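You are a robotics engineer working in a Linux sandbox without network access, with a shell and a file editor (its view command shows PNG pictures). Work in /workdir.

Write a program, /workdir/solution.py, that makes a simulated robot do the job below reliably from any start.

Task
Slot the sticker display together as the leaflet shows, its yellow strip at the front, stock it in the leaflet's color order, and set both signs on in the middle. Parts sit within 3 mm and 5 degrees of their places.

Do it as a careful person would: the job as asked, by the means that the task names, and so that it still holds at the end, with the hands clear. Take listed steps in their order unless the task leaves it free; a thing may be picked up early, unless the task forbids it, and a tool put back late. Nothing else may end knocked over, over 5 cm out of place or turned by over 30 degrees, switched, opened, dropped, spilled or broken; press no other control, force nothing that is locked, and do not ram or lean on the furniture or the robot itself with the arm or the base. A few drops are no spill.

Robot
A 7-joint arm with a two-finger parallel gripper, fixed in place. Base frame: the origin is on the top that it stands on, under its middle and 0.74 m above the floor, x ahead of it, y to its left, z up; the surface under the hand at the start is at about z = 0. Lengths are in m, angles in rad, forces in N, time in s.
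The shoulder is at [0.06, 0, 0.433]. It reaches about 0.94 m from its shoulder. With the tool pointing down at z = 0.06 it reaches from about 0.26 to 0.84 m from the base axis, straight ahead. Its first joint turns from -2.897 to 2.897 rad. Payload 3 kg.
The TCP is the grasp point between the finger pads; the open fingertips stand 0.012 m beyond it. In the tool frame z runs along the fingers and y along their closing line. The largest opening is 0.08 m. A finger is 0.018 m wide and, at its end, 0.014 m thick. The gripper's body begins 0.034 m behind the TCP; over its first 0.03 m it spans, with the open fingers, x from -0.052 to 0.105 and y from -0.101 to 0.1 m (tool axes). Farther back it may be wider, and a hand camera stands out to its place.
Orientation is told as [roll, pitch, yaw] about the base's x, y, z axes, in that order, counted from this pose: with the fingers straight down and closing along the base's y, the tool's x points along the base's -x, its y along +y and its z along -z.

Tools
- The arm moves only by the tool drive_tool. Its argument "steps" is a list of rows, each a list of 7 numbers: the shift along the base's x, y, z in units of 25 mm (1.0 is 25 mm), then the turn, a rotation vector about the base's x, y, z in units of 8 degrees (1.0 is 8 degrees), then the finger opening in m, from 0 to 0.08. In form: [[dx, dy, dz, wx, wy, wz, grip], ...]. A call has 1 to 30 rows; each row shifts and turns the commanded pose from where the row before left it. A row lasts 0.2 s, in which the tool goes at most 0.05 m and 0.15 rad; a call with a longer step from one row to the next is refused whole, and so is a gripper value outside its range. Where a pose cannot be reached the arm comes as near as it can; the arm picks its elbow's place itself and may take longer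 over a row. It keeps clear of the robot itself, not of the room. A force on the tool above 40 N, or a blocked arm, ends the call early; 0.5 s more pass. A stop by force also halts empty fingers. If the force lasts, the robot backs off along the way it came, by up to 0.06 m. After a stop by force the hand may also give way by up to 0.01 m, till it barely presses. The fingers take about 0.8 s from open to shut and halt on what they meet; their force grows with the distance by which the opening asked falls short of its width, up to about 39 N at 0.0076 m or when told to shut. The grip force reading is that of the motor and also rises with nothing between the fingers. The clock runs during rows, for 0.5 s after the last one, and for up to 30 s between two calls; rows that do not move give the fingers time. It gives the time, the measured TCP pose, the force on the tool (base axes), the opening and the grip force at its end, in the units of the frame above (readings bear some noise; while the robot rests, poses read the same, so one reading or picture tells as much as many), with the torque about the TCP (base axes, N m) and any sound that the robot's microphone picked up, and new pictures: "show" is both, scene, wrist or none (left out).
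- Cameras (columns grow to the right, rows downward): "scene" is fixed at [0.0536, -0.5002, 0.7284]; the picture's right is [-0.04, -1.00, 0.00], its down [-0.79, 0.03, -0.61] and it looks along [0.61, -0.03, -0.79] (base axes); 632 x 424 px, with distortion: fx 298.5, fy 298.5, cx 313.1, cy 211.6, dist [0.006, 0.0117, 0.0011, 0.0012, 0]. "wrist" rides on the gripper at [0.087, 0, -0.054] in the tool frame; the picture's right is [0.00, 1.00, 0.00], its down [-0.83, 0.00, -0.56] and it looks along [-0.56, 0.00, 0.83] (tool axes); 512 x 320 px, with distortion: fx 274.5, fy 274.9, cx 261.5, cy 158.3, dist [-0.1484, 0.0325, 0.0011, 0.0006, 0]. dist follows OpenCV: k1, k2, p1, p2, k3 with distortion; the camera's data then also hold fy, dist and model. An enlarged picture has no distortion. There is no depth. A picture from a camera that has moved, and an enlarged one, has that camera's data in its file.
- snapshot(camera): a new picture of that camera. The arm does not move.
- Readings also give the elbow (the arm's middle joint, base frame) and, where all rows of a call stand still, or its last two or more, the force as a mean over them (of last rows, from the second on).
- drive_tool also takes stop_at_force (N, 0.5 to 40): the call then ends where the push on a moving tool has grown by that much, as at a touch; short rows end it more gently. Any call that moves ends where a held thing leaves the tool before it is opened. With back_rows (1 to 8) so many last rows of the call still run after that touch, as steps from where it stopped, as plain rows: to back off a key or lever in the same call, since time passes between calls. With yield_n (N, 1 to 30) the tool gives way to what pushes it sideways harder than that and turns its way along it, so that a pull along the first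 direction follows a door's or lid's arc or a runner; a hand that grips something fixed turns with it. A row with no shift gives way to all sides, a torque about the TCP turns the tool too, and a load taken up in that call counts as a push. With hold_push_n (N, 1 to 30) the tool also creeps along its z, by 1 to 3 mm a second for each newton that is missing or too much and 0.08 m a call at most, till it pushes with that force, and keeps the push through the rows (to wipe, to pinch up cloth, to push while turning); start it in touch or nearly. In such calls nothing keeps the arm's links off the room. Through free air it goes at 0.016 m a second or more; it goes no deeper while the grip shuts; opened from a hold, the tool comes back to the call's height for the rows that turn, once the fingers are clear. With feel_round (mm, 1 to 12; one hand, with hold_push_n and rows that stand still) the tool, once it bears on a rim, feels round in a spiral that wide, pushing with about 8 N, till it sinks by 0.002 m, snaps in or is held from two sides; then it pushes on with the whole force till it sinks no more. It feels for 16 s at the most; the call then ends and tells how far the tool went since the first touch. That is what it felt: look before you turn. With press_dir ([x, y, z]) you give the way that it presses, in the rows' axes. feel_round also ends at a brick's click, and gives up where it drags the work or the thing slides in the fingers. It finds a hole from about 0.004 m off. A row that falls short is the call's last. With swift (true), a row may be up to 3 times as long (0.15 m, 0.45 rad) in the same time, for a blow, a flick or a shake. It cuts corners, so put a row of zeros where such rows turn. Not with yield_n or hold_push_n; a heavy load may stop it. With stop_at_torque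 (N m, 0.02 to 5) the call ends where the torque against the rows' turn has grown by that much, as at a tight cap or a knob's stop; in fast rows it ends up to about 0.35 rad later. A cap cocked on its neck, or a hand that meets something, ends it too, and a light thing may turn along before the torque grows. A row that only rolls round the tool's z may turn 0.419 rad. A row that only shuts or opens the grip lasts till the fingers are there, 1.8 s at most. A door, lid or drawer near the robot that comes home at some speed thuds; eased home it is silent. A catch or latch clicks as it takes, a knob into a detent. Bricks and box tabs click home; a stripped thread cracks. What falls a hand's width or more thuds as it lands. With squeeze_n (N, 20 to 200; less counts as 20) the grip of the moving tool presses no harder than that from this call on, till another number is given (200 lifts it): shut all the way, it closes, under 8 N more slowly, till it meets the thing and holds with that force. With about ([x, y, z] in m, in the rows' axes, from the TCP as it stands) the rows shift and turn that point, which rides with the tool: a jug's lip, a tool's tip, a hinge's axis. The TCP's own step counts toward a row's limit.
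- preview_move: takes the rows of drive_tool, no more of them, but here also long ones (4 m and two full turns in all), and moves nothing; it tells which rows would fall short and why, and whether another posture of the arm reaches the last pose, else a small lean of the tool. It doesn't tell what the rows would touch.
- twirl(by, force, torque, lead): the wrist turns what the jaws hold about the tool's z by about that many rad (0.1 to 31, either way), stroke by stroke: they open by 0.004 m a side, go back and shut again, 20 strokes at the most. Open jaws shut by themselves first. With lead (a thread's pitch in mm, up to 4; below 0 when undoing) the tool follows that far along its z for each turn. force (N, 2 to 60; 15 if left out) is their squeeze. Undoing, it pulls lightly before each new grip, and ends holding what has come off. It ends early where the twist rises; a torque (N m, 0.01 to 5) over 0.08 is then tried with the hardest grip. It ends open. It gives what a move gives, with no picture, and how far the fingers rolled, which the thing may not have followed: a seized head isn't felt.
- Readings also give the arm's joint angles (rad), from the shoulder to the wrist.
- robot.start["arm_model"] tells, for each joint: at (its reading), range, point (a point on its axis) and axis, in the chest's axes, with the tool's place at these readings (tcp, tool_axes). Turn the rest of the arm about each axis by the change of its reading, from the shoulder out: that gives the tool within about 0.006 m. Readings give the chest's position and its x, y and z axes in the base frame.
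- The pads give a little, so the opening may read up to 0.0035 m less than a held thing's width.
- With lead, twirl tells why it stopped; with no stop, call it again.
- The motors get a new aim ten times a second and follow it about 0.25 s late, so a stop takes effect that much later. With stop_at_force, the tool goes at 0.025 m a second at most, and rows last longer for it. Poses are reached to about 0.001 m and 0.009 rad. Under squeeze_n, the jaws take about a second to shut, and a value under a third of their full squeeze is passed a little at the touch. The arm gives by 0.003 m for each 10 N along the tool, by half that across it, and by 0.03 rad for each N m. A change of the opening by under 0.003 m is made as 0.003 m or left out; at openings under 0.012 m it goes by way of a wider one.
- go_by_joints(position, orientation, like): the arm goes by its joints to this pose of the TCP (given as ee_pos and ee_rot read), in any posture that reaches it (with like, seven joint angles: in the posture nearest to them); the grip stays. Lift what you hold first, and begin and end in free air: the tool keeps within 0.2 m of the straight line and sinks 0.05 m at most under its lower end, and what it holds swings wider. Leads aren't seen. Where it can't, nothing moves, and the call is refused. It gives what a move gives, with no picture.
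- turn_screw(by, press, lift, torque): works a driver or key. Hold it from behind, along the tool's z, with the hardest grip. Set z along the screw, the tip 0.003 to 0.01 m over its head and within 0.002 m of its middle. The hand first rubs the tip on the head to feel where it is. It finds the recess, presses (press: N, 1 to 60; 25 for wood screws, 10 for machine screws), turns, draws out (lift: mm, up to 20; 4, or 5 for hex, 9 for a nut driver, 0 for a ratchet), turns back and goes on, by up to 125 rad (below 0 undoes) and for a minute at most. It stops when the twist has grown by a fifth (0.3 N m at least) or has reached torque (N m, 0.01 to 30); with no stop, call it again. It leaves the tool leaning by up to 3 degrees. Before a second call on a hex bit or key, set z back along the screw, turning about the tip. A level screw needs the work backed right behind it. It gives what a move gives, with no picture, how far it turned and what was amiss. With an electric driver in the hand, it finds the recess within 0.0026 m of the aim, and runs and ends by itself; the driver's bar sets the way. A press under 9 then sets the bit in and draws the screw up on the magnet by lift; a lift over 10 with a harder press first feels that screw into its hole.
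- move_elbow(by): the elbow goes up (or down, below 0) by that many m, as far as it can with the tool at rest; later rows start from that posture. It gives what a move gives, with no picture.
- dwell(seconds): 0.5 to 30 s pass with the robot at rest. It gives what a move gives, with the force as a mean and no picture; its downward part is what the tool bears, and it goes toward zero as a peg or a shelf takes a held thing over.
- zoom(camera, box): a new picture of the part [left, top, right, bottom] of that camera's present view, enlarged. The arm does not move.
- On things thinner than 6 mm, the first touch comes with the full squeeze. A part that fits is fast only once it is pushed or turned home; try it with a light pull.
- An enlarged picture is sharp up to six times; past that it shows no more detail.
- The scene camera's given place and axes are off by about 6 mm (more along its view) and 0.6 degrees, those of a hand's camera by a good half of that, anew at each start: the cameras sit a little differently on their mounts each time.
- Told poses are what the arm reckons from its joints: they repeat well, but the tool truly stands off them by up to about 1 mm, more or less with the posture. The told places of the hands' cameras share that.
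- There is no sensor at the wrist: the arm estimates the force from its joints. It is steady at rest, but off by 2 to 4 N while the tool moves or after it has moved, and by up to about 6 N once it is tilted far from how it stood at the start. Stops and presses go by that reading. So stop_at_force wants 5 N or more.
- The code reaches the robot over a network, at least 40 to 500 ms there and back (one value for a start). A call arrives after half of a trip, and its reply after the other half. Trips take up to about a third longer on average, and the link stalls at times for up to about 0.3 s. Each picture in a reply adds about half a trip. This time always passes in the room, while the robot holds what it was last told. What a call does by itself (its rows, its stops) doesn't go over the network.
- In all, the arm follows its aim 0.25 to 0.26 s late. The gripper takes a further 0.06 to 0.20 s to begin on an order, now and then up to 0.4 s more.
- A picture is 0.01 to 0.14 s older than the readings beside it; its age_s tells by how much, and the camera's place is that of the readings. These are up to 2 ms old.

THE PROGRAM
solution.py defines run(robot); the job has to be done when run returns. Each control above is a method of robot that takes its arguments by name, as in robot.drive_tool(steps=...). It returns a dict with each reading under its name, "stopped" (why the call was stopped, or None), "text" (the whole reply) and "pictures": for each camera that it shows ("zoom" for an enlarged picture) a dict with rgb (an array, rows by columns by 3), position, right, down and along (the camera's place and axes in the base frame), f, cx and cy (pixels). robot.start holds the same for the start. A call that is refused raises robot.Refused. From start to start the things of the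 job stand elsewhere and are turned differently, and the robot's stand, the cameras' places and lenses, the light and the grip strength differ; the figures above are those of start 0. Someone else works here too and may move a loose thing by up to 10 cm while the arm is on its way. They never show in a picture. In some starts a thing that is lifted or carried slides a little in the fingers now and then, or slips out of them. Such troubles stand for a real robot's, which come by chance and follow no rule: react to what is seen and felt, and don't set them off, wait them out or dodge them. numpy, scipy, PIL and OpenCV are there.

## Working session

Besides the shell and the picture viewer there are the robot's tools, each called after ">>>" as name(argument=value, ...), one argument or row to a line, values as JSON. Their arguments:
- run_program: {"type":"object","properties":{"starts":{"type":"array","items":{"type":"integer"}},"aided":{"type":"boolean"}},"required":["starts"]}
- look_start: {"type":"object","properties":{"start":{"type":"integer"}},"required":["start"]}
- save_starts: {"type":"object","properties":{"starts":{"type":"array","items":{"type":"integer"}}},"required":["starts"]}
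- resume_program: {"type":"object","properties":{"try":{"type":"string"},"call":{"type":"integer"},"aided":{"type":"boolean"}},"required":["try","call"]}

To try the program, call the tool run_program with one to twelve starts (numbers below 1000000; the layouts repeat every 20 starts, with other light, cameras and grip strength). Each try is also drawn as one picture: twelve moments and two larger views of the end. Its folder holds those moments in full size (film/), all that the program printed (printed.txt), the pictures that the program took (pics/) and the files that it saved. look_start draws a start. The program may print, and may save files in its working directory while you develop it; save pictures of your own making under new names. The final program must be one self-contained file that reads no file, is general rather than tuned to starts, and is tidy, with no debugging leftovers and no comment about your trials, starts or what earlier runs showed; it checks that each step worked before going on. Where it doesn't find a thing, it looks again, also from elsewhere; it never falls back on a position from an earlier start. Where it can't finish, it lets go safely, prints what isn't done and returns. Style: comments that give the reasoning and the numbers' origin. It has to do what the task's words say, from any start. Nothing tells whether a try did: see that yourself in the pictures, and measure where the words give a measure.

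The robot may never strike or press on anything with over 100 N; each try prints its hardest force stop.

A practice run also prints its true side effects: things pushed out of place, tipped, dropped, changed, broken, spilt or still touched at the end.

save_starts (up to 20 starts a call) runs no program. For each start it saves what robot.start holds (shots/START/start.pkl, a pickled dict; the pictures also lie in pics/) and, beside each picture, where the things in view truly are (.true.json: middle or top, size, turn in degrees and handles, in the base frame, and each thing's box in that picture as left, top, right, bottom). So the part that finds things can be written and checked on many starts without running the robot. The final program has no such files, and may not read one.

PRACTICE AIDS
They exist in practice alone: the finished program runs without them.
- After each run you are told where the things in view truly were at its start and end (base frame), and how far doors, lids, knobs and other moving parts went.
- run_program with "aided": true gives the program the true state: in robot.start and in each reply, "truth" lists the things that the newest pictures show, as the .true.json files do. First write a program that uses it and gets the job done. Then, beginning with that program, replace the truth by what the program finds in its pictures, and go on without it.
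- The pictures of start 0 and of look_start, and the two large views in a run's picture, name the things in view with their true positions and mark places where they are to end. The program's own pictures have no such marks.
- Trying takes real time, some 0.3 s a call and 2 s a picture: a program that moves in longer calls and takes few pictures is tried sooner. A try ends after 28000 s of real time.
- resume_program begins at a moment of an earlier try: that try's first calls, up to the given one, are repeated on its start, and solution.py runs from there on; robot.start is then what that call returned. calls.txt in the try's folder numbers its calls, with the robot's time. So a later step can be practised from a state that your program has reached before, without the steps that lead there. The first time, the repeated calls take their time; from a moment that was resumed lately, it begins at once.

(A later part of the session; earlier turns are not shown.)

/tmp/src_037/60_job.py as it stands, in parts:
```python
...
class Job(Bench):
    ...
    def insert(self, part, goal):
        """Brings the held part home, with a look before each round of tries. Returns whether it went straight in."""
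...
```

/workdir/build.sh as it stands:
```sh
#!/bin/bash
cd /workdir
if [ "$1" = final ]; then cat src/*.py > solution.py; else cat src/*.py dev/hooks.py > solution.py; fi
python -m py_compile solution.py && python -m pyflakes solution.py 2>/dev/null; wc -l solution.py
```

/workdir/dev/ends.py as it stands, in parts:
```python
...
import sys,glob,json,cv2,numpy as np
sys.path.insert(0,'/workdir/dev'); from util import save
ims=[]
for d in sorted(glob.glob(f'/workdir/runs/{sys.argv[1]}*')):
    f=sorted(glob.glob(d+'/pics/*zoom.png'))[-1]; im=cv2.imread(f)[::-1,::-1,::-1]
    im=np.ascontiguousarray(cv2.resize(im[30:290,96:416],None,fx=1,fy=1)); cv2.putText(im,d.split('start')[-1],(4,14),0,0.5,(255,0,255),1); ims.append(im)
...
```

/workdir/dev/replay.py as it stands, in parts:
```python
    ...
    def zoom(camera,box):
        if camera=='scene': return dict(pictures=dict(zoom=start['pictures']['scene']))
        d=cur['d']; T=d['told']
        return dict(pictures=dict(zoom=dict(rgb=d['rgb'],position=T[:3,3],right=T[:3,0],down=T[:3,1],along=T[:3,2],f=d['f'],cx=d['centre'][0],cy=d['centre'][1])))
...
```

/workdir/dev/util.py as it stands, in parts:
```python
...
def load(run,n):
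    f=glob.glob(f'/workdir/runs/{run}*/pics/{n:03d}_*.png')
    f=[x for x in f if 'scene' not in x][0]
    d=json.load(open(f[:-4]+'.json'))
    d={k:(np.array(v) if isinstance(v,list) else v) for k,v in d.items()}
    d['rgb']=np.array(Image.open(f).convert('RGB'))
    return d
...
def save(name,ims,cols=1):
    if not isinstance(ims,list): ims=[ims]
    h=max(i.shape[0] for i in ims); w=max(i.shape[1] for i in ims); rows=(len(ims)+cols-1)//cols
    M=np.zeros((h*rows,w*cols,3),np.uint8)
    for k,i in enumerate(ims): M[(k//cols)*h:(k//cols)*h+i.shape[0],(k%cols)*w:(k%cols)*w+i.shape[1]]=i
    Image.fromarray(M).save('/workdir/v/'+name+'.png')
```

```bash
cd /workdir && cat > solution.py <<'E'
def run(robot):
    print(robot.start["text"][:900])
E
```

```text
(no output)
```

>>> resume_program(
  try="037_start170",
  call=255,
)

```text
start 170: the program ran to its end; ended at 601 s after 0 calls; force stops 0; side effects: none; picture: runs/039_start170/film.png
truly, at the start (base frame, m): low step middle [0.304, -0.233, 0.021], turned 45.0 degrees; high step middle [0.262, -0.191, 0.033], turned 45.0 degrees; stepped side middle [0.38, -0.112, 0.06], turned 45.0 degrees; stepped side middle [0.426, -0.066, 0.06], turned 45.0 degrees; slotted rail middle [0.463, -0.393, 0.02], turned 45.0 degrees; slotted rail middle [0.424, -0.354, 0.02], turned 45.0 degrees; slotted rail middle [0.385, -0.315, 0.02], turned 45.0 degrees; back panel middle [0.346, -0.276, 0.032], turned 45.0 degrees; red sticker box middle [0.704, -0.142, 0.041], turned 20.0 degrees; orange sticker box middle [0.725, 0.035, 0.041], turned 118.0 degrees; yellow sticker box middle [0.46, -0.053, 0.041], turned -27.0 degrees; green sticker box middle [0.465, 0.025, 0.041], turned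 51.0 degrees; teal sticker box middle [0.843, 0.192, 0.009], turned 143.0 degrees; blue sticker box middle [0.813, -0.04, 0.041], turned -52.0 degrees; purple sticker box middle [0.75, -0.118, 0.041], turned -53.0 degrees; pink sticker box middle [0.863, 0.061, 0.041], turned 106.0 degrees
truly, at the end (base frame, m): low step middle [0.557, -0.133, 0.039], turned 45.0 degrees; high step middle [0.54, -0.115, 0.051], turned 45.0 degrees; stepped side middle [0.503, -0.184, 0.07], turned 45.0 degrees; stepped side middle [0.607, -0.078, 0.07], turned 45.0 degrees; slotted rail middle [0.563, -0.139, 0.062], turned -135.0 degrees; slotted rail middle [0.581, -0.156, 0.038], turned 45.0 degrees; slotted rail middle [0.546, -0.122, 0.086], turned 45.0 degrees; back panel middle [0.529, -0.105, 0.098], turned 45.0 degrees; red sticker box middle [0.538, -0.182, 0.059], turned 45.0 degrees; orange sticker box middle [0.571, -0.148, 0.059], turned 45.0 degrees; yellow sticker box middle [0.605, -0.114, 0.059], turned 45.0 degrees; green sticker box middle [0.465, 0.025, 0.041], turned 51.0 degrees; teal sticker box middle [0.843, 0.192, 0.009], turned 143.0 degrees; blue sticker box middle [0.587, -0.096, 0.083], turned -135.0 degrees; purple sticker box middle [0.75, -0.118, 0.041], turned -53.0 degrees; pink sticker box middle [0.863, 0.061, 0.041], turned 106.0 degrees
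time_s: 600.5
ee_pos: [0.7939, 0.1823, 0.2044]
ee_rot: [0.002, -0.061, 0.222]
contact_force: [0.6, 1.0, 0.1]
torque: [-0.17, -0.14, 0.11]
finger_gap: 0.052
grasp_force: 0.1
joint angles: [0.236, 0.892, 0.01, 1.314, -0.012, 0.874, 0.028]
elbow: [0.3489, 0.0701, 0.5671]
joints allow a turn about the tool's z of: [2.269, -4.014]
chest position: [-0.0002, -0.0, 0.433]
chest axes: [[1.0, 0.0001, 0.0], [-0.0001, 1.0, 0.0], [0.0, 0.0, 1.0]]
```

```bash
cd /workdir && head -c 300 solution.py; echo; cp solution.py /tmp/stub.py; ./build.sh final && cmp solution.py /tmp/final_037.py && cmp solution.py runs/037_start170/solution.py && echo same-as-037; ls runs | tail -3; cat runs/039_start170/calls.txt | tail -3
```

```text
def run(robot):
    print(robot.start["text"][:900])

2435 solution.py
same-as-037
038_start187
038_start190
039_start170
253 596.4 s drive_tool
254 596.8 s zoom
255 600.5 s drive_tool
```

```bash
cd /workdir && cp /tmp/stub.py solution.py
```

```text
(no output)
```

>>> resume_program(
  try="037_start170",
  call=368,
)

```text
start 170: the program ran to its end; ended at 916 s after 0 calls; force stops 1, the hardest at 58 N; side effects: sd brown is still touched; picture: runs/040_start170/film.png
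truly, at the start (base frame, m): low step middle [0.304, -0.233, 0.021], turned 45.0 degrees; high step middle [0.262, -0.191, 0.033], turned 45.0 degrees; stepped side middle [0.38, -0.112, 0.06], turned 45.0 degrees; stepped side middle [0.426, -0.066, 0.06], turned 45.0 degrees; slotted rail middle [0.463, -0.393, 0.02], turned 45.0 degrees; slotted rail middle [0.424, -0.354, 0.02], turned 45.0 degrees; slotted rail middle [0.385, -0.315, 0.02], turned 45.0 degrees; back panel middle [0.346, -0.276, 0.032], turned 45.0 degrees; red sticker box middle [0.704, -0.142, 0.041], turned 20.0 degrees; orange sticker box middle [0.725, 0.035, 0.041], turned 118.0 degrees; yellow sticker box middle [0.46, -0.053, 0.041], turned -27.0 degrees; green sticker box middle [0.465, 0.025, 0.041], turned 51.0 degrees; teal sticker box middle [0.843, 0.192, 0.009], turned 143.0 degrees; blue sticker box middle [0.813, -0.04, 0.041], turned -52.0 degrees; purple sticker box middle [0.75, -0.118, 0.041], turned -53.0 degrees; pink sticker box middle [0.863, 0.061, 0.041], turned 106.0 degrees
truly, at the end (base frame, m): low step middle [0.557, -0.133, 0.039], turned 45.0 degrees; high step middle [0.54, -0.115, 0.051], turned 45.0 degrees; stepped side middle [0.503, -0.184, 0.07], turned 45.0 degrees; stepped side middle [0.608, -0.078, 0.07], turned 45.0 degrees; slotted rail middle [0.564, -0.139, 0.062], turned -135.0 degrees; slotted rail middle [0.581, -0.156, 0.038], turned 45.0 degrees; slotted rail middle [0.547, -0.122, 0.086], turned 45.0 degrees; back panel middle [0.529, -0.105, 0.098], turned 45.0 degrees; red sticker box middle [0.538, -0.181, 0.059], turned 45.0 degrees; orange sticker box middle [0.571, -0.148, 0.059], turned 45.0 degrees; yellow sticker box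 middle [0.605, -0.114, 0.059], turned 45.0 degrees; green sticker box middle [0.521, -0.165, 0.083], turned 45.0 degrees; teal sticker box middle [0.416, -0.188, 0.041], turned 156.0 degrees; blue sticker box middle [0.587, -0.096, 0.083], turned -135.0 degrees; purple sticker box middle [0.75, -0.118, 0.041], turned -53.0 degrees; pink sticker box middle [0.863, 0.061, 0.041], turned 106.0 degrees
time_s: 916.3
ee_pos: [0.57, -0.0838, 0.1581]
ee_rot: [0.0, -0.26, 2.363]
contact_force: [-0.3, 0.9, 1.6]
torque: [-0.1, -0.23, 0.02]
finger_gap: 0.0451
grasp_force: 18.3
joint angles: [-1.189, 0.84, 0.979, 2.117, -0.733, 0.901, -2.096]
elbow: [0.2229, -0.2209, 0.6101]
joints allow a turn about the tool's z of: [5.236, -1.745]
chest position: [-0.0002, -0.0, 0.433]
chest axes: [[1.0, 0.0, 0.0], [0.0, 1.0, 0.0], [0.0, 0.0, 1.0]]
stops so far: 1, the hardest at 58 N
stopped in row 9: the force on the tool changed by as much as was asked; the commanded pose now lies on the row's line, as far along as the tool got
```

```bash
cd /workdir && ./build.sh final
```

```text
2435 solution.py
```

```bash
cd /workdir && cat > dev/strip.py <<'E'
# strip.py RUN first last [cols] : montage of a final run's zoom pictures between two calls
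import glob,json,cv2,sys,numpy as np
sys.path.insert(0,'/workdir/dev'); from util import save
d='/workdir/runs/'+sys.argv[1]
fs=sorted(glob.glob(d+'/pics/*zoom.png'))
calls=[l.split() for l in open(d+'/calls.txt') if 'zoom' in l]
ims=[]
for c,f in zip(calls,fs):
    if not int(sys.argv[2])<=int(c[0])<=int(sys.argv[3]): continue
    im=cv2.resize(cv2.imread(f),(320,200))[::-1,::-1,::-1].copy(); cv2.putText(im,c[0]+' '+c[1],(4,14),0,0.5,(255,0,255),1); ims.append(im)
    j=json.load(open(f[:-3]+'json')); print(c[0],np.round(j['position'],3),np.round(j['along'],2))
save('a',ims,int(sys.argv[4]) if len(sys.argv)>4 else 4)
E
python3 dev/strip.py 037_start170 254 356 5
```

```text
254 [ 0.524 -0.034  0.224] [ 0.41 -0.4  -0.82]
256 [0.706 0.163 0.252] [ 0.6   0.14 -0.79]
258 [0.892 0.138 0.279] [-0.26  0.29 -0.92]
261 [0.863 0.263 0.28 ] [-0.11 -0.37 -0.92]
264 [0.783 0.116 0.18 ] [ 0.46  0.61 -0.65]
266 [0.783 0.115 0.068] [ 0.46  0.61 -0.65]
270 [0.783 0.115 0.069] [ 0.46  0.61 -0.65]
273 [ 0.444 -0.139  0.088] [-0.66 -0.38 -0.65]
278 [ 0.354 -0.193  0.25 ] [ 0.16  0.09 -0.98]
280 [ 0.356 -0.192  0.146] [ 0.16  0.1  -0.98]
284 [ 0.356 -0.192  0.147] [ 0.16  0.1  -0.98]
287 [ 0.344 -0.285  0.075] [ 0.5   0.85 -0.19]
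292 [ 0.325 -0.146  0.201] [ 0.49 -0.28 -0.83]
294 [ 0.323 -0.146  0.145] [ 0.49 -0.28 -0.83]
298 [ 0.323 -0.146  0.145] [ 0.49 -0.28 -0.83]
300 [ 0.493 -0.194  0.246] [ 0.4   0.4  -0.82]
304 [ 0.493 -0.192  0.227] [ 0.4   0.4  -0.82]
306 [0.411 0.071 0.223] [ 0.26 -0.21 -0.94]
308 [0.41  0.07  0.163] [ 0.26 -0.21 -0.94]
312 [0.411 0.07  0.163] [ 0.26 -0.2  -0.94]
317 [0.366 0.021 0.397] [ 0.39  0.03 -0.92]
321 [0.341 0.089 0.284] [ 0.55 -0.27 -0.79]
324 [ 0.544 -0.092  0.284] [-0.34  0.51 -0.79]
328 [0.531 0.15  0.285] [-0.28 -0.55 -0.79]
330 [0.41  0.069 0.223] [ 0.26 -0.2  -0.94]
332 [0.411 0.069 0.163] [ 0.26 -0.2  -0.94]
336 [0.411 0.069 0.164] [ 0.26 -0.2  -0.94]
338 [ 0.597 -0.007  0.174] [ 0.34  0.   -0.94]
343 [ 0.667 -0.094  0.2  ] [ 0.    0.56 -0.83]
345 [ 0.666 -0.094  0.145] [ 0.    0.56 -0.83]
349 [ 0.667 -0.094  0.146] [-0.    0.56 -0.83]
351 [ 0.458 -0.228  0.248] [ 0.39  0.4  -0.83]
355 [ 0.459 -0.225  0.227] [ 0.4   0.4  -0.83]
```

View /workdir/v/a.png

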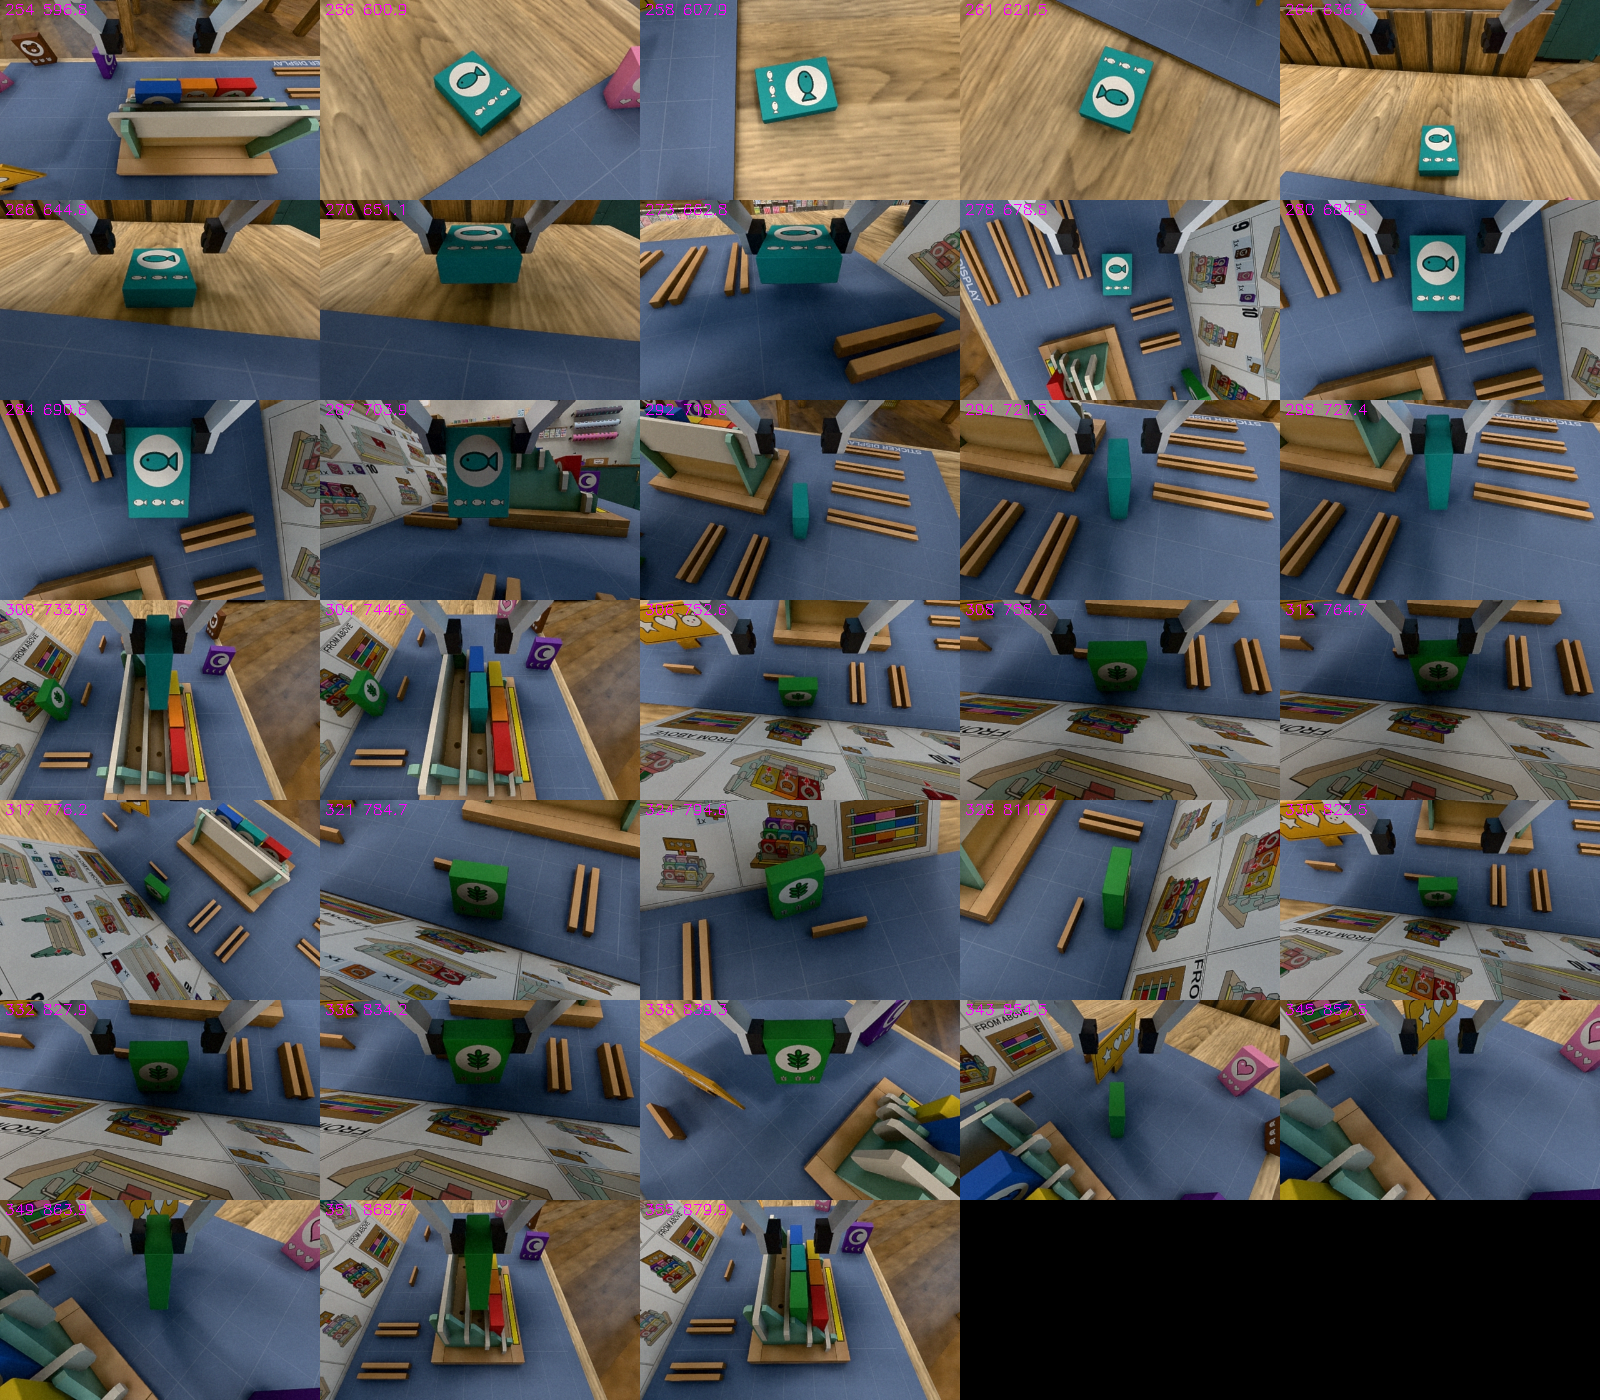

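```bash
cd /workdir && cp /tmp/stub.py solution.py
```

```text
(no output)
```

>>> resume_program(
  try="037_start170",
  call=288,
)

```text
start 170: the program ran to its end; ended at 708 s after 0 calls; force stops 0; side effects: sd teal is still touched; picture: runs/041_start170/film.png
truly, at the start (base frame, m): low step middle [0.304, -0.233, 0.021], turned 45.0 degrees; high step middle [0.262, -0.191, 0.033], turned 45.0 degrees; stepped side middle [0.38, -0.112, 0.06], turned 45.0 degrees; stepped side middle [0.426, -0.066, 0.06], turned 45.0 degrees; slotted rail middle [0.463, -0.393, 0.02], turned 45.0 degrees; slotted rail middle [0.424, -0.354, 0.02], turned 45.0 degrees; slotted rail middle [0.385, -0.315, 0.02], turned 45.0 degrees; back panel middle [0.346, -0.276, 0.032], turned 45.0 degrees; red sticker box middle [0.704, -0.142, 0.041], turned 20.0 degrees; orange sticker box middle [0.725, 0.035, 0.041], turned 118.0 degrees; yellow sticker box middle [0.46, -0.053, 0.041], turned -27.0 degrees; green sticker box middle [0.465, 0.025, 0.041], turned 51.0 degrees; teal sticker box middle [0.843, 0.192, 0.009], turned 143.0 degrees; blue sticker box middle [0.813, -0.04, 0.041], turned -52.0 degrees; purple sticker box middle [0.75, -0.118, 0.041], turned -53.0 degrees; pink sticker box middle [0.863, 0.061, 0.041], turned 106.0 degrees
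truly, at the end (base frame, m): high step middle [0.54, -0.115, 0.051], turned 45.0 degrees; stepped side middle [0.503, -0.184, 0.07], turned 45.0 degrees; stepped side middle [0.607, -0.078, 0.07], turned 45.0 degrees; slotted rail middle [0.563, -0.139, 0.062], turned -135.0 degrees; slotted rail middle [0.581, -0.156, 0.038], turned 45.0 degrees; slotted rail middle [0.546, -0.122, 0.086], turned 45.0 degrees; back panel middle [0.529, -0.105, 0.098], turned 45.0 degrees; red sticker box middle [0.538, -0.182, 0.059], turned 45.0 degrees; green sticker box middle [0.465, 0.025, 0.041], turned 51.0 degrees; teal sticker box middle [0.399, -0.193, 0.041], turned 150.0 degrees; purple sticker box middle [0.75, -0.118, 0.041], turned -53.0 degrees; pink sticker box middle [0.863, 0.061, 0.041], turned 106.0 degrees; brown sticker box middle [0.878, -0.033, 0.041], turned 59.0 degrees; sticker display board middle [0.541, -0.117, 0.015], turned 45.0 degrees; display base middle [0.555, -0.131, 0.023], turned 45.0 degrees; sticker display leaflet middle [0.346, 0.079, 0.133], turned 45.0 degrees
time_s: 708.3
ee_pos: [0.394, -0.2008, 0.0686]
ee_rot: [-0.004, -0.777, 1.044]
contact_force: [2.1, 2.2, 1.3]
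torque: [-0.23, -0.15, 0.29]
finger_gap: 0.0451
grasp_force: 19.0
joint angles: [-0.255, 0.686, -0.475, 2.377, 1.417, 1.086, -3.026]
elbow: [0.2989, -0.1009, 0.6311]
joints allow a turn about the tool's z of: [5.061, -0.524]
chest position: [-0.0002, -0.0, 0.433]
chest axes: [[1.0, 0.0, 0.0], [0.0, 1.0, 0.0], [0.0, 0.0, 1.0]]
stopped in row 15: the force on the tool changed by as much as was asked; the commanded pose now lies on the row's line, as far along as the tool got
```

```bash
cd /workdir && ./build.sh final
```

```text
2435 solution.py
```

```bash
cd /workdir && cp /tmp/stub.py solution.py
```

```text
(no output)
```

>>> resume_program(
  try="037_start170",
  call=295,
)

```text
start 170: the program ran to its end; ended at 724 s after 0 calls; force stops 0; side effects: none; picture: runs/042_start170/film.png
truly, at the start (base frame, m): low step middle [0.304, -0.233, 0.021], turned 45.0 degrees; high step middle [0.262, -0.191, 0.033], turned 45.0 degrees; stepped side middle [0.38, -0.112, 0.06], turned 45.0 degrees; stepped side middle [0.426, -0.066, 0.06], turned 45.0 degrees; slotted rail middle [0.463, -0.393, 0.02], turned 45.0 degrees; slotted rail middle [0.424, -0.354, 0.02], turned 45.0 degrees; slotted rail middle [0.385, -0.315, 0.02], turned 45.0 degrees; back panel middle [0.346, -0.276, 0.032], turned 45.0 degrees; red sticker box middle [0.704, -0.142, 0.041], turned 20.0 degrees; orange sticker box middle [0.725, 0.035, 0.041], turned 118.0 degrees; yellow sticker box middle [0.46, -0.053, 0.041], turned -27.0 degrees; green sticker box middle [0.465, 0.025, 0.041], turned 51.0 degrees; teal sticker box middle [0.843, 0.192, 0.009], turned 143.0 degrees; blue sticker box middle [0.813, -0.04, 0.041], turned -52.0 degrees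; purple sticker box middle [0.75, -0.118, 0.041], turned -53.0 degrees; pink sticker box middle [0.863, 0.061, 0.041], turned 106.0 degrees
truly, at the end (base frame, m): low step middle [0.557, -0.133, 0.039], turned 45.0 degrees; high step middle [0.54, -0.115, 0.051], turned 45.0 degrees; stepped side middle [0.503, -0.184, 0.07], turned 45.0 degrees; stepped side middle [0.607, -0.078, 0.07], turned 45.0 degrees; slotted rail middle [0.563, -0.139, 0.062], turned -135.0 degrees; slotted rail middle [0.581, -0.156, 0.038], turned 45.0 degrees; slotted rail middle [0.546, -0.122, 0.086], turned 45.0 degrees; back panel middle [0.529, -0.105, 0.098], turned 45.0 degrees; red sticker box middle [0.538, -0.182, 0.059], turned 45.0 degrees; orange sticker box middle [0.571, -0.148, 0.059], turned 45.0 degrees; yellow sticker box middle [0.605, -0.114, 0.059], turned 45.0 degrees; teal sticker box middle [0.399, -0.192, 0.041], turned 150.0 degrees; blue sticker box middle [0.587, -0.096, 0.083], turned -135.0 degrees; purple sticker box middle [0.75, -0.118, 0.041], turned -53.0 degrees; pink sticker box middle [0.863, 0.061, 0.041], turned 106.0 degrees; brown sticker box middle [0.878, -0.033, 0.041], turned 59.0 degrees
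time_s: 723.5
ee_pos: [0.3986, -0.1909, 0.0717]
ee_rot: [0.002, 0.0, -0.532]
contact_force: [0.0, 0.2, 0.4]
torque: [-0.08, -0.16, 0.2]
finger_gap: 0.034
grasp_force: 0.1
joint angles: [0.216, 0.639, -0.475, 2.499, 1.37, 0.283, -1.004]
elbow: [0.3099, 0.0161, 0.6431]
joints allow a turn about the tool's z of: [2.967, -4.538]
chest position: [-0.0002, -0.0, 0.433]
chest axes: [[1.0, 0.0, 0.0], [0.0, 1.0, 0.0], [0.0, 0.0, 1.0]]
```

```bash
cd /workdir && ./build.sh final
```

```text
2435 solution.py
```

```bash
cd /workdir && cp /tmp/stub.py solution.py
```

```text
(no output)
```

>>> resume_program(
  try="037_start170",
  call=313,
)

```text
start 170: the program ran to its end; ended at 770 s after 0 calls; force stops 0; side effects: sd green is still touched; picture: runs/043_start170/film.png
truly, at the start (base frame, m): low step middle [0.304, -0.233, 0.021], turned 45.0 degrees; high step middle [0.262, -0.191, 0.033], turned 45.0 degrees; stepped side middle [0.38, -0.112, 0.06], turned 45.0 degrees; stepped side middle [0.426, -0.066, 0.06], turned 45.0 degrees; slotted rail middle [0.463, -0.393, 0.02], turned 45.0 degrees; slotted rail middle [0.424, -0.354, 0.02], turned 45.0 degrees; slotted rail middle [0.385, -0.315, 0.02], turned 45.0 degrees; back panel middle [0.346, -0.276, 0.032], turned 45.0 degrees; red sticker box middle [0.704, -0.142, 0.041], turned 20.0 degrees; orange sticker box middle [0.725, 0.035, 0.041], turned 118.0 degrees; yellow sticker box middle [0.46, -0.053, 0.041], turned -27.0 degrees; green sticker box middle [0.465, 0.025, 0.041], turned 51.0 degrees; teal sticker box middle [0.843, 0.192, 0.009], turned 143.0 degrees; blue sticker box middle [0.813, -0.04, 0.041], turned -52.0 degrees; purple sticker box middle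 [0.75, -0.118, 0.041], turned -53.0 degrees; pink sticker box middle [0.863, 0.061, 0.041], turned 106.0 degrees
truly, at the end (base frame, m): low step middle [0.557, -0.133, 0.039], turned 45.0 degrees; high step middle [0.54, -0.115, 0.051], turned 45.0 degrees; stepped side middle [0.503, -0.184, 0.07], turned 45.0 degrees; stepped side middle [0.607, -0.078, 0.07], turned 45.0 degrees; slotted rail middle [0.563, -0.139, 0.062], turned -135.0 degrees; slotted rail middle [0.581, -0.156, 0.038], turned 45.0 degrees; slotted rail middle [0.546, -0.122, 0.086], turned 45.0 degrees; back panel middle [0.529, -0.105, 0.098], turned 45.0 degrees; red sticker box middle [0.538, -0.182, 0.059], turned 45.0 degrees; orange sticker box middle [0.571, -0.148, 0.059], turned 45.0 degrees; yellow sticker box middle [0.605, -0.114, 0.059], turned 45.0 degrees; green sticker box middle [0.464, 0.026, 0.052], turned 51.0 degrees; teal sticker box middle [0.556, -0.131, 0.083], turned -134.0 degrees; blue sticker box middle [0.587, -0.096, 0.083], turned -135.0 degrees; purple sticker box middle [0.75, -0.118, 0.041], turned -53.0 degrees; pink sticker box middle [0.863, 0.061, 0.041], turned 106.0 degrees
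time_s: 769.8
ee_pos: [0.4641, 0.0263, 0.0796]
ee_rot: [0.0, 0.264, -0.674]
contact_force: [-0.9, 0.8, 0.2]
torque: [-0.11, -0.29, 0.15]
finger_gap: 0.0456
grasp_force: 18.9
joint angles: [0.737, 0.639, -0.583, 2.409, 1.037, 0.639, -0.091]
elbow: [0.2709, 0.1301, 0.6451]
joints allow a turn about the tool's z of: [2.269, -5.061]
chest position: [-0.0002, -0.0, 0.433]
chest axes: [[1.0, 0.0, 0.0], [0.0, 1.0, 0.0], [0.0, 0.0, 1.0]]
```

```bash
cd /workdir && ./build.sh final
```

```text
2435 solution.py
```

```bash
cd /workdir && ./build.sh
```

```text
2601 solution.py
```

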